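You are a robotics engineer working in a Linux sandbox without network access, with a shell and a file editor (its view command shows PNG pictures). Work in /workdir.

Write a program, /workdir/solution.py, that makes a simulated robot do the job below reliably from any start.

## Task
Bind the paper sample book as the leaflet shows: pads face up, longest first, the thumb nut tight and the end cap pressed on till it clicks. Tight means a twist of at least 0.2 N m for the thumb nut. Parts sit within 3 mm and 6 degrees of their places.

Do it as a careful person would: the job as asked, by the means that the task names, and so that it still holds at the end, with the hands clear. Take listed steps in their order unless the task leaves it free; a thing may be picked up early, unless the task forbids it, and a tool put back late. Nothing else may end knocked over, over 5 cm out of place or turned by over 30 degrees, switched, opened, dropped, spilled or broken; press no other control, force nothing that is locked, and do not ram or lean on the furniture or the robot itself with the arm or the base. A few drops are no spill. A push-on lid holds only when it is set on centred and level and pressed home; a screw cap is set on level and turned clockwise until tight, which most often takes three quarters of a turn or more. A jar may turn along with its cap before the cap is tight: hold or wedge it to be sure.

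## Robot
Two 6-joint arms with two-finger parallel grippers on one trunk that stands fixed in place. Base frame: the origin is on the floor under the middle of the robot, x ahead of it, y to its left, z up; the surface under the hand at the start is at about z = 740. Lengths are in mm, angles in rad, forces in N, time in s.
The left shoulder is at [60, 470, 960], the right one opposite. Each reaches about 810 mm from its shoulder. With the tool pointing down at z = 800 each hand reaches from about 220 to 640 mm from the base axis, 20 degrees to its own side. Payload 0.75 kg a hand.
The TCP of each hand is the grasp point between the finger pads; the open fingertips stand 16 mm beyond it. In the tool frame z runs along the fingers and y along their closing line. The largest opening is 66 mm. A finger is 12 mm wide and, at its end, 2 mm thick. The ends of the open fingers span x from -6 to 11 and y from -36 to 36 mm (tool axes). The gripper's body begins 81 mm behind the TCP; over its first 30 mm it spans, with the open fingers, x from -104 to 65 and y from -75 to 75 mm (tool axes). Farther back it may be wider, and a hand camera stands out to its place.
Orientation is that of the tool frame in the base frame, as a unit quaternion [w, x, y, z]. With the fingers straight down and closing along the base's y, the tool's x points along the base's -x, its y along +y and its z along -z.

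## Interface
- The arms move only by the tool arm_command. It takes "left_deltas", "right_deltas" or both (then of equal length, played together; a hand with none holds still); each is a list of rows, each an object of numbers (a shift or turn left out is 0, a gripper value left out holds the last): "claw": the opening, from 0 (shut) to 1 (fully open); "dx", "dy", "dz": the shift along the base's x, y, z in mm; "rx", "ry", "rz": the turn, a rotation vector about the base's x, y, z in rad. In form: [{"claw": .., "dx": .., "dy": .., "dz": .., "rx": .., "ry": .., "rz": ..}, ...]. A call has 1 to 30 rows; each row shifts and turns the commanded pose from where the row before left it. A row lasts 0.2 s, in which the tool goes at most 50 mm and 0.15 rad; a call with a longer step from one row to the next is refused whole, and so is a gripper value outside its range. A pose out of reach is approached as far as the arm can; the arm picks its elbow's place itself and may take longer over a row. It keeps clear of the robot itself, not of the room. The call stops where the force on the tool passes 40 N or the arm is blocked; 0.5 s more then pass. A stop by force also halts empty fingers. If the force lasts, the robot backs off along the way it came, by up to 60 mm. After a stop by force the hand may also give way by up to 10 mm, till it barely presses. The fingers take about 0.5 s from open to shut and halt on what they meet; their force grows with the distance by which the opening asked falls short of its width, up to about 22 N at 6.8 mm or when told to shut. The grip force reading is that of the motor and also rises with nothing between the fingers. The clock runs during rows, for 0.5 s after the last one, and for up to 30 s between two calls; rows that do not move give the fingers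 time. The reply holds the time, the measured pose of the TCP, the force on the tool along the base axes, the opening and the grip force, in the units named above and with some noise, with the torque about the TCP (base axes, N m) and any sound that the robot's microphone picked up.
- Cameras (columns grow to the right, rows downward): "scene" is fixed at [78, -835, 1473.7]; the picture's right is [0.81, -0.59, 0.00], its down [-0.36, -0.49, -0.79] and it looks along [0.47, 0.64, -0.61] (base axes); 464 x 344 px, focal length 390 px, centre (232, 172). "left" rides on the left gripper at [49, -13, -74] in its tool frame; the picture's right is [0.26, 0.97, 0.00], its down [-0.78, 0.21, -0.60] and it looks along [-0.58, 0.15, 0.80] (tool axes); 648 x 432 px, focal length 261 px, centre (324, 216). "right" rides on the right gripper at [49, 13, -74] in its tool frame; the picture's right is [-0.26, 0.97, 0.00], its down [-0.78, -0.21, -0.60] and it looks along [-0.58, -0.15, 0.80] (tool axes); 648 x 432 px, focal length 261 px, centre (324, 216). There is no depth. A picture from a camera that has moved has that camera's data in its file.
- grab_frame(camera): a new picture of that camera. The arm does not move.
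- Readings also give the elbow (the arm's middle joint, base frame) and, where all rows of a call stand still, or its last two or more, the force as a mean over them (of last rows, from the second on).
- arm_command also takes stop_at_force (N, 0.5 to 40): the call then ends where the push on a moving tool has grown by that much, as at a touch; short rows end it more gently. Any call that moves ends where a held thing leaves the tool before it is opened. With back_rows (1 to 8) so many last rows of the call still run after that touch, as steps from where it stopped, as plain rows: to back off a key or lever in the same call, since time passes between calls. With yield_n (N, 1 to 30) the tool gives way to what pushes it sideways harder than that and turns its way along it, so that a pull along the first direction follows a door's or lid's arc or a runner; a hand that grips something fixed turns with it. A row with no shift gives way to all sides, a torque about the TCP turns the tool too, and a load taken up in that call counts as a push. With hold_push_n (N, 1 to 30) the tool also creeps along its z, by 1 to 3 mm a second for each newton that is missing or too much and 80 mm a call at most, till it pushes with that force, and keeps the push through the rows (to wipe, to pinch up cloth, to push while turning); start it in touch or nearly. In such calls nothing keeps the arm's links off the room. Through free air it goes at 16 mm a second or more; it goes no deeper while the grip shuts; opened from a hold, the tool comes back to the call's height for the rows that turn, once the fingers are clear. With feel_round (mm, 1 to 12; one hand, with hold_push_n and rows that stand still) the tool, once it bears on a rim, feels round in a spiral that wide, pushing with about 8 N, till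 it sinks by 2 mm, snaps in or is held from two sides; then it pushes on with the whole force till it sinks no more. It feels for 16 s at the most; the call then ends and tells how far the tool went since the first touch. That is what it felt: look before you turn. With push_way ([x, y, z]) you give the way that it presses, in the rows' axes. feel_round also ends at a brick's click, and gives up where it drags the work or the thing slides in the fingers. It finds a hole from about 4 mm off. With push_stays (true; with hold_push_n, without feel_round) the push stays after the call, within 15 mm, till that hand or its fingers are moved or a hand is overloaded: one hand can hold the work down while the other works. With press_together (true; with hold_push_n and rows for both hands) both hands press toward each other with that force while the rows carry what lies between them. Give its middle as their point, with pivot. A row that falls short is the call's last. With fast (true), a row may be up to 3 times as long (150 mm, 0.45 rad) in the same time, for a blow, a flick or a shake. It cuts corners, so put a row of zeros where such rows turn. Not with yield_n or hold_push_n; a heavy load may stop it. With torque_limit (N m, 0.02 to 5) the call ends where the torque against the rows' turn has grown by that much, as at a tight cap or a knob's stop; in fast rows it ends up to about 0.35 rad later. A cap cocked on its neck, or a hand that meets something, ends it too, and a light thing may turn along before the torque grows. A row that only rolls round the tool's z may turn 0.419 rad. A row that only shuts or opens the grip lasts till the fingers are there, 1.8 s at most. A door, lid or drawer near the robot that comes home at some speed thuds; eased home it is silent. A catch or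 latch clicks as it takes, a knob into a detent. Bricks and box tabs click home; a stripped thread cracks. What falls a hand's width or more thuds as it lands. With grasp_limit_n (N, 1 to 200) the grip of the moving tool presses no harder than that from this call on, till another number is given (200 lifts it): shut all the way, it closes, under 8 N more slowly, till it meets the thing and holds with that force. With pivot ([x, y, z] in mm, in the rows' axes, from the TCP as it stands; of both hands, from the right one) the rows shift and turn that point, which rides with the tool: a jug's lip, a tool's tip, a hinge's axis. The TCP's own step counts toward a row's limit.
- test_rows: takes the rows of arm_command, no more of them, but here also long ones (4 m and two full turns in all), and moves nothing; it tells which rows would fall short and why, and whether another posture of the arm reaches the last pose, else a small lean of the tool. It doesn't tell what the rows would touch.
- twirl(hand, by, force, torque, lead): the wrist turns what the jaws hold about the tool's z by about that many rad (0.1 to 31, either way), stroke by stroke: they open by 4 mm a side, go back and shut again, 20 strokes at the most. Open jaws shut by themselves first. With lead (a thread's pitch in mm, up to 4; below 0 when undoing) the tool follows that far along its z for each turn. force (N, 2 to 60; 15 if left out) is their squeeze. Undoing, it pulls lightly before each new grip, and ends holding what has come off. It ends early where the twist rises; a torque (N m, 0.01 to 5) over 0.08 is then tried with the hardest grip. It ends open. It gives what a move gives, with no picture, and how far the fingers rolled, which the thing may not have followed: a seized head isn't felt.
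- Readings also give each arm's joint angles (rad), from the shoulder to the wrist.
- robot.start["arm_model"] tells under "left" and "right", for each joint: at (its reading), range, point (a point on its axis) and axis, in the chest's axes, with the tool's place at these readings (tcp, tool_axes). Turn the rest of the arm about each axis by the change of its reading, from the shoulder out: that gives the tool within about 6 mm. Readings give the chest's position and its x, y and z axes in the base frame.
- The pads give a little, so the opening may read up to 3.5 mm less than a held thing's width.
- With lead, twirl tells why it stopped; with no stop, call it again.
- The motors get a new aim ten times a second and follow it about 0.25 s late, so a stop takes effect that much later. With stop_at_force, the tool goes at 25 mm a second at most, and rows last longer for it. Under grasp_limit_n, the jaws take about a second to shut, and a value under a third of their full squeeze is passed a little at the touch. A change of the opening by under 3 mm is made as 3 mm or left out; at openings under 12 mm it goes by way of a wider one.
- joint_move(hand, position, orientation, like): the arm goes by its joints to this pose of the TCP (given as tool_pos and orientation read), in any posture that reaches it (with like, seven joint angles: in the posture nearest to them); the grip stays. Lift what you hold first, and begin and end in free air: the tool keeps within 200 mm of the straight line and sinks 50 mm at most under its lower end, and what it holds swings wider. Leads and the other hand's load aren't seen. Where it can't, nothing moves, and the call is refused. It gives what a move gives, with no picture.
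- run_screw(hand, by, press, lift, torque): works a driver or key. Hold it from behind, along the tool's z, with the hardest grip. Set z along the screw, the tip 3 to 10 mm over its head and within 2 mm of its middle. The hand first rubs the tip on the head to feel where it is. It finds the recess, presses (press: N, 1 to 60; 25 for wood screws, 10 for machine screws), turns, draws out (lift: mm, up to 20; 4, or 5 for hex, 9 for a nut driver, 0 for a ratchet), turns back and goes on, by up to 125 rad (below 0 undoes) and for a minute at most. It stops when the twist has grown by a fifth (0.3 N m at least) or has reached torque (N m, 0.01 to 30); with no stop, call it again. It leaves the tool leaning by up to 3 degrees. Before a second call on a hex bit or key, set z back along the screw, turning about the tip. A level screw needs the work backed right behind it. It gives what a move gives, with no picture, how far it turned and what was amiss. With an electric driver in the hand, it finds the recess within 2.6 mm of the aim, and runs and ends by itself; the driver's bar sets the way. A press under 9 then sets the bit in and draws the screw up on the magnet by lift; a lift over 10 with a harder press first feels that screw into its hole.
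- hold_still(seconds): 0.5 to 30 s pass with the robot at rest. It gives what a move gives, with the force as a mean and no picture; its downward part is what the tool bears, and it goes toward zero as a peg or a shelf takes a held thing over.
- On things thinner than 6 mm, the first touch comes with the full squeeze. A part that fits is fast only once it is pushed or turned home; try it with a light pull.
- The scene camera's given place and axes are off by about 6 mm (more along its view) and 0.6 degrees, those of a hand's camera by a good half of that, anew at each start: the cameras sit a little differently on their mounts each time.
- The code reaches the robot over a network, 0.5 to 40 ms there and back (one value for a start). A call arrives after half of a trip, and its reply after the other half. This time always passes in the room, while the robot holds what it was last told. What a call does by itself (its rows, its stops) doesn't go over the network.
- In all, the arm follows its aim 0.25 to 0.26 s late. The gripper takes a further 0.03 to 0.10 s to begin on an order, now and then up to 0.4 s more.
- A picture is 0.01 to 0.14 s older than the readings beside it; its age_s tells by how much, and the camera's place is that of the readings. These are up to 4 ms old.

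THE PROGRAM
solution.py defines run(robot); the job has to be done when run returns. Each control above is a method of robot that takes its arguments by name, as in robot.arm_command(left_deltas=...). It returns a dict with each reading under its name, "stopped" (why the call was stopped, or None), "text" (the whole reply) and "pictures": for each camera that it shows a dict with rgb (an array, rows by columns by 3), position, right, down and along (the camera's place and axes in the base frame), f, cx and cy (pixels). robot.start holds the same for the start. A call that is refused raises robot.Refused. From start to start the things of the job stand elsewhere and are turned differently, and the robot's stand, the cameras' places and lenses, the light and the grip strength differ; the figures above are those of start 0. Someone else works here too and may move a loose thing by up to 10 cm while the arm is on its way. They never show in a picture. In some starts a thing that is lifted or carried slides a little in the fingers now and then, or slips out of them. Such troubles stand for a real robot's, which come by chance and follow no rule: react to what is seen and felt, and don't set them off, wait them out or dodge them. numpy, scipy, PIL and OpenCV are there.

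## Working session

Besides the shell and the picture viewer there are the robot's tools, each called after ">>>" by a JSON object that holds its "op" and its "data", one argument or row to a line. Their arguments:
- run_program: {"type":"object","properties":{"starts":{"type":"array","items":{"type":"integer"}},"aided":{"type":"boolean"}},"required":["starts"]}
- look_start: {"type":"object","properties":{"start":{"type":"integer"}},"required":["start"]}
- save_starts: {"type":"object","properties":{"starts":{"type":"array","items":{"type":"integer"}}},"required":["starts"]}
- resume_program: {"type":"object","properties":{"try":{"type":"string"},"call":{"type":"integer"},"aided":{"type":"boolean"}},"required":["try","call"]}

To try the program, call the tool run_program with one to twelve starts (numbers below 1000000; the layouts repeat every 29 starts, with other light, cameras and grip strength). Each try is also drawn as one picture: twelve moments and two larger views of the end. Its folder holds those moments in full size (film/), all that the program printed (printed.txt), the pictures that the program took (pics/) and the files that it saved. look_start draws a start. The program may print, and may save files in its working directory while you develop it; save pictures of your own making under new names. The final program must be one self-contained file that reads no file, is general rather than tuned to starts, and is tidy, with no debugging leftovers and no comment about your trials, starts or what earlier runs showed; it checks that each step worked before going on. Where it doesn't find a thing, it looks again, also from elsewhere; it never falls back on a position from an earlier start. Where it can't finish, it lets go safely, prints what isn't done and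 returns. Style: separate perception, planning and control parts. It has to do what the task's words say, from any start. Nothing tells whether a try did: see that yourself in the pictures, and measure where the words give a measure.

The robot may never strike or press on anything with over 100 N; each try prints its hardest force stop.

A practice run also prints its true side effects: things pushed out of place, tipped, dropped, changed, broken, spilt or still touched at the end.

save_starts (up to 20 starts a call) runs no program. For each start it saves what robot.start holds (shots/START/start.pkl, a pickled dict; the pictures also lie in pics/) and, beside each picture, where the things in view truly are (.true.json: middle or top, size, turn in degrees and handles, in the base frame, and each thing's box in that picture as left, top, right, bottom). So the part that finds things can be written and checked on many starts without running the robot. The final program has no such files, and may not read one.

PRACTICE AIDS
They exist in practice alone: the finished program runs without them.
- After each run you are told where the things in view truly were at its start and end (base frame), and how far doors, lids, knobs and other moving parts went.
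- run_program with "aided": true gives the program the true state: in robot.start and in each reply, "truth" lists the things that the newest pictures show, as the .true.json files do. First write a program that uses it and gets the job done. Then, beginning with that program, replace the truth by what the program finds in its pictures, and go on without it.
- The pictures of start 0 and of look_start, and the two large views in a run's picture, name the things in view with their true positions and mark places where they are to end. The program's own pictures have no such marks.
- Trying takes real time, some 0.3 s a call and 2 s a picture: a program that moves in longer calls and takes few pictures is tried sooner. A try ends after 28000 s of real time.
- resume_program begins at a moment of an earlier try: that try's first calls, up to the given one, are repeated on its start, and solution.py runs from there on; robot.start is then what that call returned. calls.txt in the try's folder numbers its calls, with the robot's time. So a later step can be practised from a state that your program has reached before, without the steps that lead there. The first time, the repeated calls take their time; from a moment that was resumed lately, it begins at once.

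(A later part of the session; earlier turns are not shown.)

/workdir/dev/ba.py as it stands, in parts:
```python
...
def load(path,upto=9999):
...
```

>>> {"op": "run_program", "data": {
  "starts": [27,3,8,10,13,14,15,16,19,20,21,22],
  "aided": true
}}

```text
start 27: the program ran to its end; ended at 860 s after 652 calls; force stops 0; side effects: none; picture: runs/026_start27/film.png
truly, at the start (base frame, mm): sample book stand middle [552.0, -150.0, 797.0], turned 75.0 degrees; white sample pad middle [577.0, 76.0, 755.0], turned -63.0 degrees; pink sample pad middle [610.0, -368.0, 755.0], turned -96.0 degrees; yellow sample pad middle [440.0, -362.0, 755.0], turned -90.0 degrees; blue sample pad middle [655.0, 110.0, 755.0], turned -68.0 degrees; green sample pad middle [499.0, 42.0, 755.0], turned -63.0 degrees; orange sample pad middle [525.0, -365.0, 755.0], turned -96.0 degrees; purple sample pad middle [516.0, 243.0, 755.0], turned -69.0 degrees; cream sample pad middle [401.0, -571.0, 755.0], turned -92.0 degrees; red sample pad middle [676.0, 300.0, 755.0], turned -68.0 degrees; cover board middle [596.0, 272.0, 754.0], turned -68.0 degrees; clamp plate middle [551.0, -586.0, 753.0], turned -159.0 degrees; thumb nut middle [408.0, -119.0, 747.0], turned 39.0 degrees; end cap middle [441.0, -247.0, 748.0], turned -26.0 degrees; slat rest middle [525.0, -365.0, 746.0], turned -92.0 degrees; slat rest middle [577.0, 76.0, 746.0], turned -66.0 degrees
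truly, at the end (base frame, mm): sample book stand middle [551.0, -153.0, 797.0], turned 74.0 degrees; white sample pad middle [552.0, -152.0, 757.0], turned 74.0 degrees; pink sample pad middle [549.0, -157.0, 764.0], turned 74.0 degrees; yellow sample pad middle [548.0, -163.0, 771.0], turned 74.0 degrees; blue sample pad middle [547.0, -168.0, 778.0], turned 74.0 degrees; green sample pad middle [545.0, -174.0, 785.0], turned 74.0 degrees; orange sample pad middle [543.0, -180.0, 792.0], turned 74.0 degrees; purple sample pad middle [542.0, -184.0, 799.0], turned 74.0 degrees; red sample pad middle [538.0, -195.0, 813.0], turned 74.0 degrees; cover board middle [537.0, -200.0, 819.0], turned 74.0 degrees; clamp plate middle [535.0, -207.0, 825.0], turned -106.0 degrees; thumb nut middle [531.0, -220.0, 835.0], turned -112.0 degrees; slat rest middle [486.0, -571.0, 746.0], turned -90.0 degrees; slat rest middle [525.0, -365.0, 746.0], turned -92.0 degrees; green quoin middle [554.0, 740.0, 750.0], turned -95.0 degrees
The book is bound.
cpu 44

start 3: the program ran to its end; ended at 941 s after 774 calls; force stops 1, the hardest at 40 N; side effects: none; picture: runs/026_start3/film.png
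truly, at the start (base frame, mm): sample book stand middle [565.0, -16.0, 797.0], turned -178.0 degrees; white sample pad middle [471.0, 169.0, 755.0], turned -69.0 degrees; pink sample pad middle [657.0, -236.0, 755.0], turned -107.0 degrees; yellow sample pad middle [492.0, -199.0, 755.0], turned -101.0 degrees; blue sample pad middle [552.0, 195.0, 755.0], turned -74.0 degrees; green sample pad middle [390.0, 142.0, 755.0], turned -69.0 degrees; orange sample pad middle [574.0, -217.0, 755.0], turned -107.0 degrees; purple sample pad middle [420.0, 453.0, 755.0], turned -117.0 degrees; cream sample pad middle [553.0, -411.0, 755.0], turned -85.0 degrees; red sample pad middle [569.0, 371.0, 755.0], turned -116.0 degrees; cover board middle [494.0, 412.0, 754.0], turned -116.0 degrees; clamp plate middle [334.0, -486.0, 743.0], turned 75.0 degrees; thumb nut middle [328.0, 5.0, 747.0], turned 41.0 degrees; end cap middle [576.0, 49.0, 748.0], turned -115.0 degrees; slat rest middle [574.0, -217.0, 746.0], turned -103.0 degrees; slat rest middle [471.0, 169.0, 746.0], turned -72.0 degrees
truly, at the end (base frame, mm): sample book stand middle [373.0, -68.0, 797.0], turned 177.0 degrees; white sample pad middle [373.0, -70.0, 757.0], turned 179.0 degrees; pink sample pad middle [378.0, -70.0, 764.0], turned 180.0 degrees; yellow sample pad middle [384.0, -70.0, 771.0], turned 180.0 degrees; blue sample pad middle [389.0, -70.0, 778.0], turned 180.0 degrees; green sample pad middle [395.0, -70.0, 785.0], turned 180.0 degrees; orange sample pad middle [400.0, -70.0, 792.0], turned 180.0 degrees; purple sample pad middle [406.0, -70.0, 799.0], turned 179.0 degrees; cream sample pad middle [411.0, -69.0, 806.0], turned 175.0 degrees; red sample pad middle [416.0, -70.0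, 813.0], turned 177.0 degrees; cover board middle [422.0, -69.0, 819.0], turned 177.0 degrees; clamp plate middle [428.0, -70.0, 825.0], turned -3.0 degrees; thumb nut middle [443.0, -71.0, 835.0], turned 140.0 degrees; end cap middle [443.0, -71.0, 853.0], turned -73.0 degrees; slat rest middle [494.0, 412.0, 746.0], turned -119.0 degrees; slat rest middle [640.0, -401.0, 746.0], turned -83.0 degrees
The book is bound.
cpu 53

start 8: the program ran to its end; ended at 1067 s after 814 calls; force stops 0; side effects: none; picture: runs/026_start8/film.png
truly, at the start (base frame, mm): sample book stand middle [385.0, -135.0, 797.0], turned 135.0 degrees; white sample pad middle [555.0, 50.0, 755.0], turned -85.0 degrees; pink sample pad middle [674.0, -346.0, 755.0], turned -95.0 degrees; yellow sample pad middle [504.0, -342.0, 755.0], turned -89.0 degrees; blue sample pad middle [640.0, 53.0, 755.0], turned -90.0 degrees; green sample pad middle [470.0, 47.0, 755.0], turned -85.0 degrees; orange sample pad middle [589.0, -344.0, 755.0], turned -95.0 degrees; purple sample pad middle [447.0, 210.0, 755.0], turned -93.0 degrees; cream sample pad middle [561.0, -525.0, 755.0], turned -111.0 degrees; red sample pad middle [617.0, 196.0, 755.0], turned -92.0 degrees; cover board middle [532.0, 203.0, 754.0], turned -92.0 degrees; clamp plate middle [349.0, -327.0, 743.0], turned -31.0 degrees; thumb nut middle [626.0, -119.0, 747.0], turned -23.0 degrees; end cap middle [631.0, -196.0, 748.0], turned -51.0 degrees; slat rest middle [555.0, 50.0, 746.0], turned -88.0 degrees; slat rest middle [532.0, 203.0, 746.0], turned -95.0 degrees
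truly, at the end (base frame, mm): sample book stand middle [383.0, -141.0, 797.0], turned 131.0 degrees; white sample pad middle [384.0, -141.0, 757.0], turned 131.0 degrees; pink sample pad middle [386.0, -145.0, 764.0], turned 131.0 degrees; yellow sample pad middle [389.0, -149.0, 771.0], turned 131.0 degrees; blue sample pad middle [393.0, -153.0, 778.0], turned 131.0 degrees; green sample pad middle [397.0, -157.0, 785.0], turned 131.0 degrees; orange sample pad middle [401.0, -161.0, 792.0], turned 130.0 degrees; purple sample pad middle [404.0, -166.0, 799.0], turned 132.0 degrees; cream sample pad middle [407.0, -170.0, 806.0], turned 131.0 degrees; red sample pad middle [411.0, -174.0, 813.0], turned 131.0 degrees; cover board middle [415.0, -177.0, 819.0], turned 131.0 degrees; clamp plate middle [420.0, -184.0, 825.0], turned -49.0 degrees; thumb nut middle [429.0, -193.0, 835.0], turned 35.0 degrees; green quoin middle [555.0, 690.0, 750.0], turned -95.0 degrees; slat rest middle [589.0, -341.0, 746.0], turned -93.0 degrees; slat rest middle [646.0, -555.0, 746.0], turned -109.0 degrees
The book is bound.
cpu 50

start 10: the program ran to its end; ended at 668 s after 610 calls; force stops 0; side effects: none; picture: runs/026_start10/film.png
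truly, at the start (base frame, mm): sample book stand middle [350.0, -144.0, 797.0], turned -96.0 degrees; white sample pad middle [476.0, 30.0, 755.0], turned -96.0 degrees; pink sample pad middle [604.0, -354.0, 755.0], turned -99.0 degrees; yellow sample pad middle [435.0, -338.0, 755.0], turned -93.0 degrees; blue sample pad middle [560.0, 17.0, 755.0], turned -101.0 degrees; green sample pad middle [392.0, 44.0, 755.0], turned -96.0 degrees; orange sample pad middle [519.0, -346.0, 755.0], turned -99.0 degrees; purple sample pad middle [526.0, 204.0, 755.0], turned -93.0 degrees; cream sample pad middle [490.0, -540.0, 755.0], turned -112.0 degrees; red sample pad middle [695.0, 191.0, 755.0], turned -92.0 degrees; cover board middle [610.0, 198.0, 754.0], turned -92.0 degrees; clamp plate middle [572.0, -175.0, 743.0], turned -113.0 degrees; thumb nut middle [628.0, -86.0, 747.0], turned 166.0 degrees; slat rest middle [476.0, 30.0, 746.0], turned -99.0 degrees; slat rest middle [519.0, -346.0, 746.0], turned -95.0 degrees; slat rest middle [610.0, 198.0, 746.0], turned -95.0 degrees
truly, at the end (base frame, mm): sample book stand middle [344.0, -116.0, 797.0], turned -107.0 degrees; white sample pad middle [344.0, -115.0, 757.0], turned -108.0 degrees; pink sample pad middle [345.0, -110.0, 764.0], turned -109.0 degrees; yellow sample pad middle [347.0, -104.0, 771.0], turned -109.0 degrees; blue sample pad middle [348.0, -99.0, 778.0], turned -109.0 degrees; green sample pad middle [350.0, -94.0, 785.0], turned -109.0 degrees; orange sample pad middle [352.0, -89.0, 792.0], turned -109.0 degrees; purple sample pad middle [353.0, -84.0, 799.0], turned -110.0 degrees; cream sample pad middle [357.0, -79.0, 806.0], turned -107.0 degrees; red sample pad middle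 [357.0, -74.0, 813.0], turned -108.0 degrees; cover board middle [359.0, -69.0, 819.0], turned -108.0 degrees; clamp plate middle [296.0, -342.0, 768.0], turned 30.0 degrees; thumb nut middle [628.0, -86.0, 747.0], turned 166.0 degrees; end cap middle [570.0, -80.0, 748.0], turned 113.0 degrees; slat rest middle [519.0, -346.0, 746.0], turned -95.0 degrees; slat rest middle [570.0, -568.0, 746.0], turned -110.0 degrees
Stopped, because the clamp plate is nowhere to be seen. Not done: clamp plate, thumb nut, end cap.
cpu 51

start 13: the program ran to its end; ended at 1379 s after 1236 calls; force stops 10, the hardest at 48 N; side effects: none; picture: runs/026_start13/film.png
truly, at the start (base frame, mm): sample book stand middle [513.0, -78.0, 797.0], turned -9.0 degrees; white sample pad middle [482.0, 90.0, 755.0], turned -91.0 degrees; pink sample pad middle [599.0, -334.0, 755.0], turned -89.0 degrees; yellow sample pad middle [430.0, -348.0, 755.0], turned -83.0 degrees; blue sample pad middle [567.0, 85.0, 755.0], turned -96.0 degrees; green sample pad middle [398.0, 96.0, 755.0], turned -91.0 degrees; orange sample pad middle [515.0, -341.0, 755.0], turned -89.0 degrees; purple sample pad middle [555.0, 264.0, 755.0], turned -92.0 degrees; cream sample pad middle [446.0, -595.0, 755.0], turned -76.0 degrees; red sample pad middle [724.0, 253.0, 755.0], turned -91.0 degrees; cover board middle [640.0, 258.0, 754.0], turned -91.0 degrees; clamp plate middle [609.0, -524.0, 755.0], turned 138.0 degrees; thumb nut middle [692.0, -185.0, 747.0], turned 65.0 degrees; end cap middle [524.0, -469.0, 748.0], turned 61.0 degrees; slat rest middle [482.0, 90.0, 746.0], turned -94.0 degrees; slat rest middle [515.0, -341.0, 746.0], turned -85.0 degrees
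truly, at the end (base frame, mm): sample book stand middle [513.0, -78.0, 797.0], turned -9.0 degrees; white sample pad middle [514.0, -77.0, 757.0], turned -9.0 degrees; pink sample pad middle [509.0, -77.0, 764.0], turned -9.0 degrees; yellow sample pad middle [502.0, -76.0, 771.0], turned -9.0 degrees; blue sample pad middle [497.0, -75.0, 778.0], turned -9.0 degrees; green sample pad middle [492.0, -74.0, 785.0], turned -9.0 degrees; orange sample pad middle [487.0, -73.0, 792.0], turned -9.0 degrees; purple sample pad middle [480.0, -73.0, 799.0], turned -9.0 degrees; cream sample pad middle [475.0, -72.0, 806.0], turned -9.0 degrees; red sample pad middle [470.0, -70.0, 813.0], turned -9.0 degrees; cover board middle [465.0, -69.0, 818.0], turned -8.0 degrees; clamp plate middle [459.0, -69.0, 824.0], turned -9.0 degrees; thumb nut middle [504.0, -261.0, 752.0], turned 73.0 degrees; end cap middle [524.0, -469.0, 748.0], turned 61.0 degrees; slat rest middle [527.0, -571.0, 746.0], turned -74.0 degrees; slat rest middle [515.0, -341.0, 746.0], turned -85.0 degrees
Stopped, because the thumb nut would not go on. Not done: thumb nut, end cap.
cpu 96

start 14: the program ran to its end; ended at 944 s after 779 calls; force stops 1, the hardest at 40 N; side effects: none; picture: runs/026_start14/film.png
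truly, at the start (base frame, mm): sample book stand middle [526.0, -144.0, 797.0], turned 4.0 degrees; white sample pad middle [547.0, 119.0, 755.0], turned -78.0 degrees; pink sample pad middle [674.0, -276.0, 755.0], turned -92.0 degrees; yellow sample pad middle [504.0, -283.0, 755.0], turned -86.0 degrees; blue sample pad middle [631.0, 133.0, 755.0], turned -83.0 degrees; green sample pad middle [463.0, 105.0, 755.0], turned -78.0 degrees; orange sample pad middle [589.0, -280.0, 755.0], turned -92.0 degrees; purple sample pad middle [537.0, 280.0, 755.0], turned -84.0 degrees; cream sample pad middle [525.0, -557.0, 755.0], turned -58.0 degrees; red sample pad middle [707.0, 293.0, 755.0], turned -83.0 degrees; cover board middle [622.0, 286.0, 754.0], turned -83.0 degrees; clamp plate middle [304.0, -330.0, 743.0], turned 28.0 degrees; thumb nut middle [555.0, -40.0, 747.0], turned 8.0 degrees; end cap middle [362.0, -110.0, 748.0], turned -139.0 degrees; slat rest middle [547.0, 119.0, 746.0], turned -81.0 degrees; slat rest middle [622.0, 286.0, 746.0], turned -86.0 degrees
truly, at the end (base frame, mm): sample book stand middle [524.0, -148.0, 797.0], turned 7.0 degrees; white sample pad middle [524.0, -148.0, 757.0], turned 7.0 degrees; pink sample pad middle [518.0, -149.0, 764.0], turned 7.0 degrees; yellow sample pad middle [512.0, -150.0, 771.0], turned 6.0 degrees; blue sample pad middle [508.0, -149.0, 778.0], turned 7.0 degrees; green sample pad middle [503.0, -151.0, 785.0], turned 6.0 degrees; orange sample pad middle [496.0, -152.0, 792.0], turned 7.0 degrees; purple sample pad middle [492.0, -152.0, 799.0], turned 6.0 degrees; cream sample pad middle [485.0, -153.0, 806.0], turned 7.0 degrees; red sample pad middle [480.0, -154.0, 813.0], turned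 7.0 degrees; cover board middle [475.0, -154.0, 819.0], turned 6.0 degrees; thumb nut middle [454.0, -156.0, 835.0], turned -70.0 degrees; end cap middle [454.0, -156.0, 853.0], turned -155.0 degrees; slat rest middle [595.0, -510.0, 746.0], turned -56.0 degrees; slat rest middle [589.0, -280.0, 746.0], turned -88.0 degrees
The book is bound.
cpu 53

start 15: the program ran to its end; ended at 993 s after 807 calls; force stops 0; side effects: none; picture: runs/026_start15/film.png
truly, at the start (base frame, mm): sample book stand middle [373.0, -104.0, 797.0], turned 15.0 degrees; white sample pad middle [518.0, 82.0, 755.0], turned -109.0 degrees; pink sample pad middle [633.0, -339.0, 755.0], turned -93.0 degrees; yellow sample pad middle [463.0, -341.0, 755.0], turned -87.0 degrees; blue sample pad middle [597.0, 50.0, 755.0], turned -114.0 degrees; green sample pad middle [440.0, 115.0, 755.0], turned -109.0 degrees; orange sample pad middle [548.0, -340.0, 755.0], turned -93.0 degrees; purple sample pad middle [527.0, 322.0, 755.0], turned -112.0 degrees; cream sample pad middle [498.0, -521.0, 755.0], turned -101.0 degrees; red sample pad middle [681.0, 252.0, 755.0], turned -111.0 degrees; cover board middle [604.0, 287.0, 754.0], turned -111.0 degrees; clamp plate middle [346.0, -499.0, 743.0], turned -13.0 degrees; thumb nut middle [676.0, -220.0, 747.0], turned -158.0 degrees; end cap middle [402.0, -193.0, 748.0], turned -79.0 degrees; slat rest middle [518.0, 82.0, 746.0], turned -112.0 degrees; slat rest middle [548.0, -340.0, 746.0], turned -89.0 degrees
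truly, at the end (base frame, mm): sample book stand middle [451.0, -122.0, 797.0], turned 9.0 degrees; white sample pad middle [451.0, -123.0, 757.0], turned 9.0 degrees; pink sample pad middle [446.0, -123.0, 764.0], turned 10.0 degrees; yellow sample pad middle [440.0, -124.0, 771.0], turned 9.0 degrees; blue sample pad middle [435.0, -126.0, 778.0], turned 9.0 degrees; green sample pad middle [429.0, -126.0, 785.0], turned 9.0 degrees; orange sample pad middle [423.0, -127.0, 792.0], turned 9.0 degrees; purple sample pad middle [419.0, -128.0, 799.0], turned 9.0 degrees; cream sample pad middle [413.0, -129.0, 806.0], turned 9.0 degrees; red sample pad middle [408.0, -130.0, 813.0], turned 9.0 degrees; slat rest middle [582.0, -535.0, 746.0], turned -99.0 degrees; slat rest middle [548.0, -340.0, 746.0], turned -89.0 degrees; green quoin middle [555.0, 740.0, 750.0], turned -95.0 degrees
The book is bound.
cpu 60

start 16: the program ran to its end; ended at 955 s after 749 calls; force stops 0; side effects: none; picture: runs/026_start16/film.png
truly, at the start (base frame, mm): sample book stand middle [459.0, -233.0, 797.0], turned -162.0 degrees; white sample pad middle [508.0, -61.0, 755.0], turned -84.0 degrees; pink sample pad middle [615.0, -406.0, 755.0], turned -93.0 degrees; yellow sample pad middle [445.0, -409.0, 755.0], turned -87.0 degrees; blue sample pad middle [593.0, -56.0, 755.0], turned -89.0 degrees; green sample pad middle [423.0, -65.0, 755.0], turned -84.0 degrees; orange sample pad middle [530.0, -407.0, 755.0], turned -93.0 degrees; purple sample pad middle [485.0, 200.0, 755.0], turned -85.0 degrees; cream sample pad middle [546.0, -615.0, 755.0], turned -71.0 degrees; red sample pad middle [654.0, 209.0, 755.0], turned -84.0 degrees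; cover board middle [569.0, 205.0, 754.0], turned -84.0 degrees; clamp plate middle [443.0, -669.0, 743.0], turned 23.0 degrees; thumb nut middle [427.0, 68.0, 747.0], turned 69.0 degrees; end cap middle [364.0, -436.0, 748.0], turned 77.0 degrees; slat rest middle [508.0, -61.0, 746.0], turned -87.0 degrees; slat rest middle [530.0, -407.0, 746.0], turned -89.0 degrees
truly, at the end (base frame, mm): sample book stand middle [451.0, -216.0, 797.0], turned -149.0 degrees; white sample pad middle [451.0, -215.0, 757.0], turned -150.0 degrees; pink sample pad middle [456.0, -212.0, 764.0], turned -150.0 degrees; yellow sample pad middle [460.0, -209.0, 771.0], turned -150.0 degrees; blue sample pad middle [465.0, -207.0, 778.0], turned -150.0 degrees; green sample pad middle [470.0, -204.0, 785.0], turned -150.0 degrees; orange sample pad middle [475.0, -203.0, 792.0], turned -149.0 degrees; purple sample pad middle [480.0, -200.0, 799.0], turned -149.0 degrees; cream sample pad middle [485.0, -197.0, 806.0], turned -147.0 degrees; red sample pad middle [489.0, -193.0, 813.0], turned -148.0 degrees; cover board middle [493.0, -191.0, 819.0], turned -148.0 degrees; clamp plate middle [500.0, -187.0, 825.0], turned 32.0 degrees; thumb nut middle [511.0, -180.0, 835.0], turned 110.0 degrees; slat rest middle [530.0, -407.0, 746.0], turned -89.0 degrees; green quoin middle [555.0, 690.0, 750.0], turned -95.0 degrees; slat rest middle [625.0, -584.0, 746.0], turned -69.0 degrees
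The book is bound.
cpu 48

start 19: the program ran to its end; ended at 831 s after 647 calls; force stops 2, the hardest at 40 N; side effects: none; picture: runs/026_start19/film.png
truly, at the start (base frame, mm): sample book stand middle [414.0, -15.0, 797.0], turned -101.0 degrees; white sample pad middle [587.0, 185.0, 755.0], turned -87.0 degrees; pink sample pad middle [568.0, -269.0, 755.0], turned -91.0 degrees; yellow sample pad middle [398.0, -276.0, 755.0], turned -85.0 degrees; blue sample pad middle [672.0, 185.0, 755.0], turned -92.0 degrees; green sample pad middle [502.0, 185.0, 755.0], turned -87.0 degrees; orange sample pad middle [483.0, -273.0, 755.0], turned -91.0 degrees; cream sample pad middle [495.0, -506.0, 755.0], turned -59.0 degrees; red sample pad middle [699.0, 356.0, 755.0], turned -100.0 degrees; cover board middle [616.0, 374.0, 754.0], turned -100.0 degrees; clamp plate middle [561.0, -101.0, 743.0], turned -87.0 degrees; thumb nut middle [528.0, 66.0, 747.0], turned -52.0 degrees; slat rest middle [483.0, -273.0, 746.0], turned -87.0 degrees; slat rest middle [587.0, 185.0, 746.0], turned -90.0 degrees; slat rest middle [566.0, -460.0, 746.0], turned -57.0 degrees
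truly, at the end (base frame, mm): sample book stand middle [412.0, -12.0, 797.0], turned -99.0 degrees; white sample pad middle [412.0, -12.0, 757.0], turned -99.0 degrees; pink sample pad middle [411.0, -7.0, 764.0], turned -100.0 degrees; yellow sample pad middle [411.0, -1.0, 771.0], turned -102.0 degrees; blue sample pad middle [414.0, 4.0, 778.0], turned -100.0 degrees; green sample pad middle [415.0, 10.0, 785.0], turned -100.0 degrees; orange sample pad middle [417.0, 15.0, 792.0], turned -97.0 degrees; purple sample pad middle [416.0, 21.0, 799.0], turned -100.0 degrees; cream sample pad middle [417.0, 26.0, 806.0], turned -100.0 degrees; red sample pad middle [418.0, 31.0, 813.0], turned -99.0 degrees; cover board middle [419.0, 36.0, 819.0], turned -99.0 degrees; clamp plate middle [420.0, 43.0, 825.0], turned 81.0 degrees; thumb nut middle [423.0, 57.0, 835.0], turned 175.0 degrees; end cap middle [423.0, 57.0, 853.0], turned 105.0 degrees; slat rest middle [566.0, -460.0, 746.0], turned -57.0 degrees; slat rest middle [483.0, -273.0, 746.0], turned -87.0 degrees
The book is bound.
cpu 39

start 20: the program ran to its end; ended at 851 s after 692 calls; force stops 0; side effects: none; picture: runs/026_start20/film.png
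truly, at the start (base frame, mm): sample book stand middle [464.0, -125.0, 797.0], turned -22.0 degrees; white sample pad middle [471.0, 83.0, 755.0], turned -92.0 degrees; pink sample pad middle [652.0, -304.0, 755.0], turned -98.0 degrees; yellow sample pad middle [483.0, -292.0, 755.0], turned -92.0 degrees; blue sample pad middle [555.0, 76.0, 755.0], turned -97.0 degrees; green sample pad middle [386.0, 91.0, 755.0], turned -92.0 degrees; orange sample pad middle [568.0, -298.0, 755.0], turned -98.0 degrees; purple sample pad middle [475.0, 257.0, 755.0], turned -81.0 degrees; cream sample pad middle [471.0, -497.0, 755.0], turned -111.0 degrees; red sample pad middle [644.0, 278.0, 755.0], turned -80.0 degrees; cover board middle [559.0, 268.0, 754.0], turned -80.0 degrees; clamp plate middle [544.0, -471.0, 750.0], turned 89.0 degrees; thumb nut middle [604.0, -84.0, 747.0], turned -20.0 degrees; end cap middle [341.0, -318.0, 748.0], turned -82.0 degrees; slat rest middle [471.0, 83.0, 746.0], turned -95.0 degrees; slat rest middle [568.0, -298.0, 746.0], turned -94.0 degrees
truly, at the end (base frame, mm): sample book stand middle [463.0, -125.0, 797.0], turned -22.0 degrees; white sample pad middle [463.0, -126.0, 757.0], turned -22.0 degrees; pink sample pad middle [458.0, -124.0, 764.0], turned -22.0 degrees; yellow sample pad middle [453.0, -121.0, 771.0], turned -22.0 degrees; blue sample pad middle [449.0, -119.0, 778.0], turned -22.0 degrees; green sample pad middle [442.0, -117.0, 785.0], turned -21.0 degrees; orange sample pad middle [437.0, -115.0, 792.0], turned -21.0 degrees; purple sample pad middle [433.0, -112.0, 799.0], turned -22.0 degrees; cream sample pad middle [428.0, -111.0, 806.0], turned -22.0 degrees; red sample pad middle [422.0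, -108.0, 813.0], turned -22.0 degrees; cover board middle [417.0, -106.0, 819.0], turned -22.0 degrees; clamp plate middle [411.0, -104.0, 825.0], turned -22.0 degrees; thumb nut middle [398.0, -99.0, 835.0], turned 121.0 degrees; end cap middle [398.0, -99.0, 853.0], turned -68.0 degrees; slat rest middle [554.0, -526.0, 746.0], turned -109.0 degrees; slat rest middle [568.0, -298.0, 746.0], turned -94.0 degrees
The book is bound.
cpu 42

start 21: the program ran to its end; ended at 876 s after 715 calls; force stops 0; side effects: none; picture: runs/026_start21/film.png
truly, at the start (base frame, mm): sample book stand middle [515.0, -53.0, 797.0], turned -93.0 degrees; white sample pad middle [565.0, 158.0, 755.0], turned -90.0 degrees; pink sample pad middle [575.0, -284.0, 755.0], turned -93.0 degrees; yellow sample pad middle [405.0, -287.0, 755.0], turned -87.0 degrees; blue sample pad middle [650.0, 153.0, 755.0], turned -95.0 degrees; green sample pad middle [480.0, 162.0, 755.0], turned -90.0 degrees; orange sample pad middle [490.0, -285.0, 755.0], turned -93.0 degrees; purple sample pad middle [466.0, 345.0, 755.0], turned -101.0 degrees; cream sample pad middle [427.0, -431.0, 755.0], turned -99.0 degrees; red sample pad middle [631.0, 306.0, 755.0], turned -100.0 degrees; cover board middle [548.0, 326.0, 754.0], turned -100.0 degrees; clamp plate middle [703.0, -319.0, 743.0], turned 7.0 degrees; thumb nut middle [605.0, -46.0, 747.0], turned 95.0 degrees; end cap middle [443.0, -142.0, 748.0], turned -159.0 degrees; slat rest middle [565.0, 158.0, 746.0], turned -93.0 degrees; slat rest middle [490.0, -285.0, 746.0], turned -89.0 degrees
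truly, at the end (base frame, mm): sample book stand middle [442.0, 5.0, 797.0], turned -64.0 degrees; white sample pad middle [441.0, 5.0, 757.0], turned -64.0 degrees; pink sample pad middle [440.0, 9.0, 764.0], turned -64.0 degrees; yellow sample pad middle [437.0, 14.0, 771.0], turned -64.0 degrees; blue sample pad middle [435.0, 19.0, 778.0], turned -64.0 degrees; green sample pad middle [432.0, 25.0, 785.0], turned -64.0 degrees; orange sample pad middle [430.0, 29.0, 792.0], turned -64.0 degrees; purple sample pad middle [427.0, 34.0, 799.0], turned -64.0 degrees; cream sample pad middle [425.0, 39.0, 806.0], turned -64.0 degrees; red sample pad middle [423.0, 44.0, 813.0], turned -65.0 degrees; cover board middle [420.0, 48.0, 819.0], turned -64.0 degrees; clamp plate middle [417.0, 56.0, 825.0], turned 117.0 degrees; thumb nut middle [411.0, 68.0, 835.0], turned 11.0 degrees; end cap middle [411.0, 68.0, 853.0], turned -146.0 degrees; slat rest middle [511.0, -442.0, 746.0], turned -97.0 degrees; slat rest middle [490.0, -285.0, 746.0], turned -89.0 degrees
The book is bound.
cpu 45

start 22: the program ran to its end; ended at 873 s after 686 calls; force stops 1, the hardest at 40 N; side effects: none; picture: runs/026_start22/film.png
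truly, at the start (base frame, mm): sample book stand middle [395.0, -235.0, 797.0], turned 165.0 degrees; white sample pad middle [501.0, 23.0, 755.0], turned -102.0 degrees; pink sample pad middle [654.0, -405.0, 755.0], turned -95.0 degrees; yellow sample pad middle [484.0, -403.0, 755.0], turned -89.0 degrees; blue sample pad middle [582.0, 0.0, 755.0], turned -107.0 degrees; green sample pad middle [419.0, 45.0, 755.0], turned -102.0 degrees; orange sample pad middle [569.0, -404.0, 755.0], turned -95.0 degrees; purple sample pad middle [462.0, 237.0, 755.0], turned -78.0 degrees; cream sample pad middle [611.0, -555.0, 755.0], turned -93.0 degrees; red sample pad middle [629.0, 266.0, 755.0], turned -77.0 degrees; cover board middle [546.0, 251.0, 754.0], turned -77.0 degrees; clamp plate middle [656.0, -642.0, 743.0], turned 154.0 degrees; thumb nut middle [654.0, -149.0, 747.0], turned -70.0 degrees; end cap middle [396.0, -319.0, 748.0], turned -36.0 degrees; slat rest middle [501.0, 23.0, 746.0], turned -105.0 degrees; slat rest middle [569.0, -404.0, 746.0], turned -91.0 degrees
truly, at the end (base frame, mm): sample book stand middle [396.0, -236.0, 797.0], turned 165.0 degrees; white sample pad middle [396.0, -236.0, 757.0], turned 165.0 degrees; pink sample pad middle [400.0, -238.0, 764.0], turned 165.0 degrees; yellow sample pad middle [407.0, -238.0, 771.0], turned 165.0 degrees; blue sample pad middle [412.0, -240.0, 778.0], turned 165.0 degrees; green sample pad middle [417.0, -241.0, 785.0], turned 165.0 degrees; orange sample pad middle [422.0, -243.0, 792.0], turned 165.0 degrees; purple sample pad middle [427.0, -245.0, 799.0], turned 165.0 degrees; cream sample pad middle [433.0, -247.0, 806.0], turned 165.0 degrees; red sample pad middle [439.0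, -247.0, 813.0], turned 165.0 degrees; cover board middle [443.0, -249.0, 819.0], turned 165.0 degrees; clamp plate middle [450.0, -251.0, 825.0], turned 165.0 degrees; thumb nut middle [463.0, -254.0, 835.0], turned 6.0 degrees; end cap middle [463.0, -254.0, 853.0], turned 44.0 degrees; slat rest middle [569.0, -404.0, 746.0], turned -91.0 degrees; green quoin middle [555.0, 690.0, 750.0], turned -95.0 degrees
The book is bound.
cpu 48
```

```bash
cd /workdir/dev; cp -r ../src ../old/src_026; python3 sm.py 026 | cut -c1-900
```

```text
026_start3 939.1 OK The book is bound. | cpu 53
     whi#52:drag_stand; whi#60:T stand[ 566.  -15.  797. -177.    0.]->[ 391.  -55.  797. -177.    0.]; whi#61:T stand[ 391.  -55.  797. -177.    0.]->[ 373.  -63.  797. -180.    0.]; whi#107:gripF; whi#113:pick3; whi#120:gripF; whi#129:pick4; ora#367:miss68; pur#411: stopped in row 1 (right hand): the force on the tool passed its limit at 40 ; pur#417:pick3; red#499:T stand[ 372.  -64.  797. -180.    0.]->[ 372.  -55.  801. -180.    8.]; red#500:T stand[ 372.  -55.  801. -180.    8.]->[ 372.  -64.  797. -180.    0.]
026_start8 1065.2 OK The book is bound. | cpu 50
     whi#88:miss95; whi#88:feel_round; whi#94:miss68; whi#97:miss68; whi#100:miss68; pin#109:pull; pin#130:T orange[ 376. -482.  756.  -31.    1.]->[ 372. -480.  743.  -30.    0.]; pin#132:pull; pin#170:miss95; pin#170:feel_round; yel#194:joint_move stopped (right hand): the held thing left the tool; the commanded pose is now; yel#194:recover; yel#221:miss95; yel#221:feel_round; blu#230:pull; blu#241:T green[470.  47. 755. -85.   0.]->[447.  46. 755. -84.   0.]; blu#246:pull; blu#302:miss95; blu#302:feel_round; gre#356:miss95; gre#356:feel_round; gre#362:miss68; gre#365:miss68; gre#368:miss68; ora#399:miss95; ora#399:feel_round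; pur#442:slid1mm13deg; pur#448:miss95; pur#448:feel_round; cov#581:miss95; cov#581:feel_round; thu#635:gripF; thu#640:gripF; end#777:gripF; end#781:gripF; end#807:miss95; end#807:feel_round
026_start10 665.7 BAD clamp[286.4  20.2 -57. ]y-43.0t90.0 thumb[-41.5 262.8 -88. ]y0t0.0 end[ -30.3  205.6 -105. ]y0t0.0 Stopped, because the clamp plate is nowhere to be seen. Not done: clamp plate, thumb nut, end cap. | cpu 51
     blu#171:slid0mm5deg; cre#275:T stand[ 350. -144.  797.  -96.    0.]->[ 345. -115.  797. -107.    0.]; red#309:pull; red#332:pull; cla#434:slid2mm27deg; cla#434:miss68; cla#437:gripF; cla#437:miss68; cla#440:gripF; cla#440:miss68; cla#443:gripF; cla#443:miss68; cla#446:gripF; cla#446:miss68; cla#449:gripF; cla#449:miss68; cla#449:set_aside; cla#454:gripF; cla#468:sweep; cla#515:sweep; cla#562:sweep
026_start13 1377.0 BAD thumb[  89.9 -182.2  -83. ]y0t90.0 end[ 142.2 -384.5 -105. ]y0t0.0 Stopped, because the thumb nut would not go on. Not done: thumb nut, end cap. | cpu 96
     whi#67:gripF; whi#85:gripF; whi#91:pick3; whi#98:gripF; whi#104:pick4; whi#111:gripF; whi#120:pick5; whi#127:gripF; whi#138:pick6; whi#145:gripF; whi#158:pick7; whi#164:gripF; whi#176:pick8; whi#183:gripF; whi#189:pick9; whi#195:gripF; whi#202:pick10; whi#208:gripF; whi#215:pick11; whi#226:gripF; whi#237:pick12; whi#254:miss95; whi#254:feel_round; yel#318:miss95; yel#318:feel_round; blu#373:miss95; blu#373:feel_round; gre#425:miss68; cre#535:miss68; red#544:pull; red#568:pull; red#607:pick3; red#625:pick4; red#647:pick5; red#665:miss68; cla#727:miss68; cla#730:miss68; cla#733:miss68; thu#758:gripF; thu#775:recover
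026_start14 941.8 OK The book is bound. | cpu 53
     pin#99:pull; pin#119:T orange[ 410. -430.  753.  -60.    1.]->[ 409. -430.  746.  -60.    0.]; pin#121:pull; blu#217: stopped in row 1 (left hand): the force on the tool passed its limit at 40 N; blu#234:pick3; blu#253:sweep; blu#271:miss68; red#438:pull; red#461:T cover[360.  -1. 755. -30.   0.]->[359.  -2. 746. -30.   1.]; red#463:pull; red#500:pick3; cov#550:miss68; cov#553:miss68; cov#556:miss68; cla#585:slid0mm6deg; cla#588:miss68; thu#613:gripF
026_start15 991.3 OK The book is bound. | cpu 60
     whi#68:T stand[ 373. -104.  797.   15.    0.]->[ 454. -119.  797.    7.    0.]; whi#89:sweep; whi#136:sweep; whi#183:sweep; pin#234:miss68; pur#432:miss95; pur#432:feel_round; red#469:pull; red#493:T cover[308.  30. 754. -59.   0.]->[308.  29. 747. -59.   0.]; red#495:pull; red#531:pick3; cla#610:miss68; cla#613:miss68
026_start16 953.2 OK The book is bound. | cpu 48
     whi#74:miss68; whi#77:miss68; whi#80:miss68; whi#83:miss68; whi#86:miss68; whi#89:miss68; whi#89:set_aside; blu#184:pull; blu#226:miss68; blu#229:miss68; gre#262:miss68; gre#265:miss68; ora#285:T stand[ 459. -233.  797. -162.    0.]->[ 458. -214.  797. -150.    0.]; ora#302:aimF; ora#302:set_aside; cre#412:miss95; cre#412:feel_round; red#472:miss95; red#472:feel_round; cov#516:pick3; cla#560:miss95; cla#560:feel_round
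026_start19 828.9 BAD yellow[ 0.5 -2.7 -0.5]y-3.0t0.0 The book is bound. | cpu 39
     yel#126:miss68; yel#129:miss68; blu#138:pull; blu#172:miss95; blu#172:feel_round; ora#227:miss95; ora#227:feel_round; cre#285:miss95; cre#285:feel_round; red#294:pull; red#313:T cover[ 379.  332.  755. -150.    0.]->[ 376.  333.  745. -151.    0.]; red#315:pull; cov#385:miss68
026_start20 848.9 OK The book is bound. | cpu 42
     pin#141:miss95; pin#141:feel_round; blu#226:miss68; blu#229:miss68; gre#288:miss68; ora#315:miss95; ora#315:feel_round; thu#536:gripF; thu#541:gripF
026_start21 874.5 OK The book is bound. | cpu 45
     whi#51:drag_stand; whi#58:T stand[515. -53. 797. -92.   0.]->[465. -14. 797. -73.   0.]; whi#59:T stand[465. -14. 797. -73.   0.]->[448.  -4. 797. -67.   0.]; whi#84:slid0mm5deg; yel#186:miss68; blu#195:pull; blu#236:miss68; red#425:miss95; red#425:feel_round; cla#507:miss68; cla#510:miss68; thu#533:gripF; thu#538:gripF; end#707:miss95; end#707:feel_round
026_start22 871.3 OK The book is bound. | cpu 48
     pin#112: stopped in row 1 (right hand): the force on the tool passed its limit at 40 ; gre#237:miss95; gre#237:feel_round; cre#341:miss68; cre#344:miss68; cre#347:miss68; cre#350:miss68; cre#353:miss68; cre#356:miss68; cre#356:set_aside; thu#538:gripF
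026_start27 858.0 OK The book is bound. | cpu 44
     whi#47:sweep; whi#104:miss68; whi#107:miss68; pin#140:miss95; pin#140:feel_round; yel#174:miss68; blu#225:miss68; gre#274:miss95; gre#274:feel_round; pur#350:miss68; pur#353:miss68; cov#470:miss68; cov#473:miss68; cov#476:miss68
```

```bash
cd /workdir/dev; cat > o1.py <<'E'
import sys,glob,pickle,numpy as np
np.set_printoptions(precision=1,suppress=True,linewidth=200)
ORD='white pink yellow blue green orange purple cream red cover clamp'.split()
LEN=[168,157,146,135,124,113,102,91,80,70,56]
for d in sorted(glob.glob(f'/workdir/runs/{sys.argv[1]}*')):
    last=pickle.load(open(d+'/seen.pkl','rb'))
    g={('stand' if 'stand' in k else k.split()[0]):v for k,v in last.items()};S=g['stand'];a=np.radians(S[3]);R=np.array([[np.cos(a),np.sin(a)],[-np.sin(a),np.cos(a)]])
    E=[];Y=[]
    for n,l in zip(ORD,LEN):
        p=g[n];e=R@(p[:2]-S[:2])+[70.2-(l/2-14),0];y=(p[3]-S[3]+90)%180-90;E.append(np.hypot(*e)*np.sign(e[1]));Y.append(y)
    print(d[-8:],np.array(E),np.array(Y))
print(last)
E
python3 o1.py 026 | cut -c1-330
```

```text
_start10 [ -0.8  -0.9  -1.3  -1.4  -0.9  -0.5  -0.7   1.7   0.3   0.6 287.1] [ -1.  -2.  -2.  -2.  -2.  -2.  -3.   0.  -1.  -1. -43.]
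_start13 [ 1.5  1.6  0.3  0.6  1.1  1.5 -0.3 -0.2  1.3  1.4  1.5] [0. 0. 0. 0. 0. 0. 0. 0. 0. 1. 0.]
_start14 [ 0.  -0.5 -1.1  1.2 -1.1 -0.8 -1.  -0.7 -0.6  0.2 -0.8] [ 0.  0. -1.  0. -1.  0. -1.  0.  0. -1.  0.]
_start15 [-1.  -0.6 -0.3 -1.5 -0.5 -0.9 -1.1 -1.  -1.3 -1.4 -1.3] [0. 1. 0. 0. 0. 0. 0. 0. 0. 0. 0.]
_start16 [-0.9 -1.1 -1.4 -0.5 -0.6  1.3  1.2  1.2 -0.3  0.4  0.8] [-1. -1. -1. -1. -1.  0.  0.  2.  1.  1.  1.]
_start19 [ 0.  -2.  -2.8 -0.8 -0.5  0.8 -1.2 -1.1 -1.1 -0.9 -0.9] [ 0. -1. -3. -1. -1.  2. -1. -1.  0.  0.  0.]
_start20 [-1.1 -1.2 -0.4  1.5 -0.5 -0.5  1.  -1.   0.4  0.7 -0.1] [0. 0. 0. 0. 1. 1. 0. 0. 0. 0. 0.]
_start21 [-0.9 -1.2 -1.1 -1.1 -0.3 -0.9 -1.  -0.8  0.8 -1.3 -0.6] [ 0.  0.  0.  0.  0.  0.  0.  0. -1.  0.  1.]
_start22 [ 0.   1.6 -0.9 -0.3 -0.9  0.8  1.1  1.1 -0.5  0.6  0.5] [0. 0. 0. 0. 0. 0. 0. 0. 0. 0. 0.]
_start27 [-1.6  1.5  0.8 -1.2 -0.4  0.5  0.9 -0.7  1.   0.5  0.5] [0. 0. 0. 0. 0. 0. 0. 0. 0. 0. 0.]
6_start3 [ 2.   1.8  1.4  1.3  0.9  0.9  0.3 -1.2 -1.2 -1.6 -1.5] [ 2.  3.  3.  3.  3.  3.  2. -2.  0.  0.  0.]
6_start8 [-0.9  0.8  1.4  1.1 -0.9 -0.9  0.8  1.4  1.1 -1.2  0.6] [ 0.  0.  0.  0.  0. -1.  1.  0.  0.  0.  0.]
{'sample book stand': array([ 383., -141.,  797.,  131.,    0.]), 'white sample pad': array([ 384., -141.,  757.,  131.,    0.]), 'pink sample pad': array([ 386., -145.,  764.,  131.,    0.]), 'yellow sample pad': array([ 389., -149.,  771.,  131.,    0.]), 'blue sample pad': array([ 393., -153.,  778.,  131.,    0.]), 'green sa
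```

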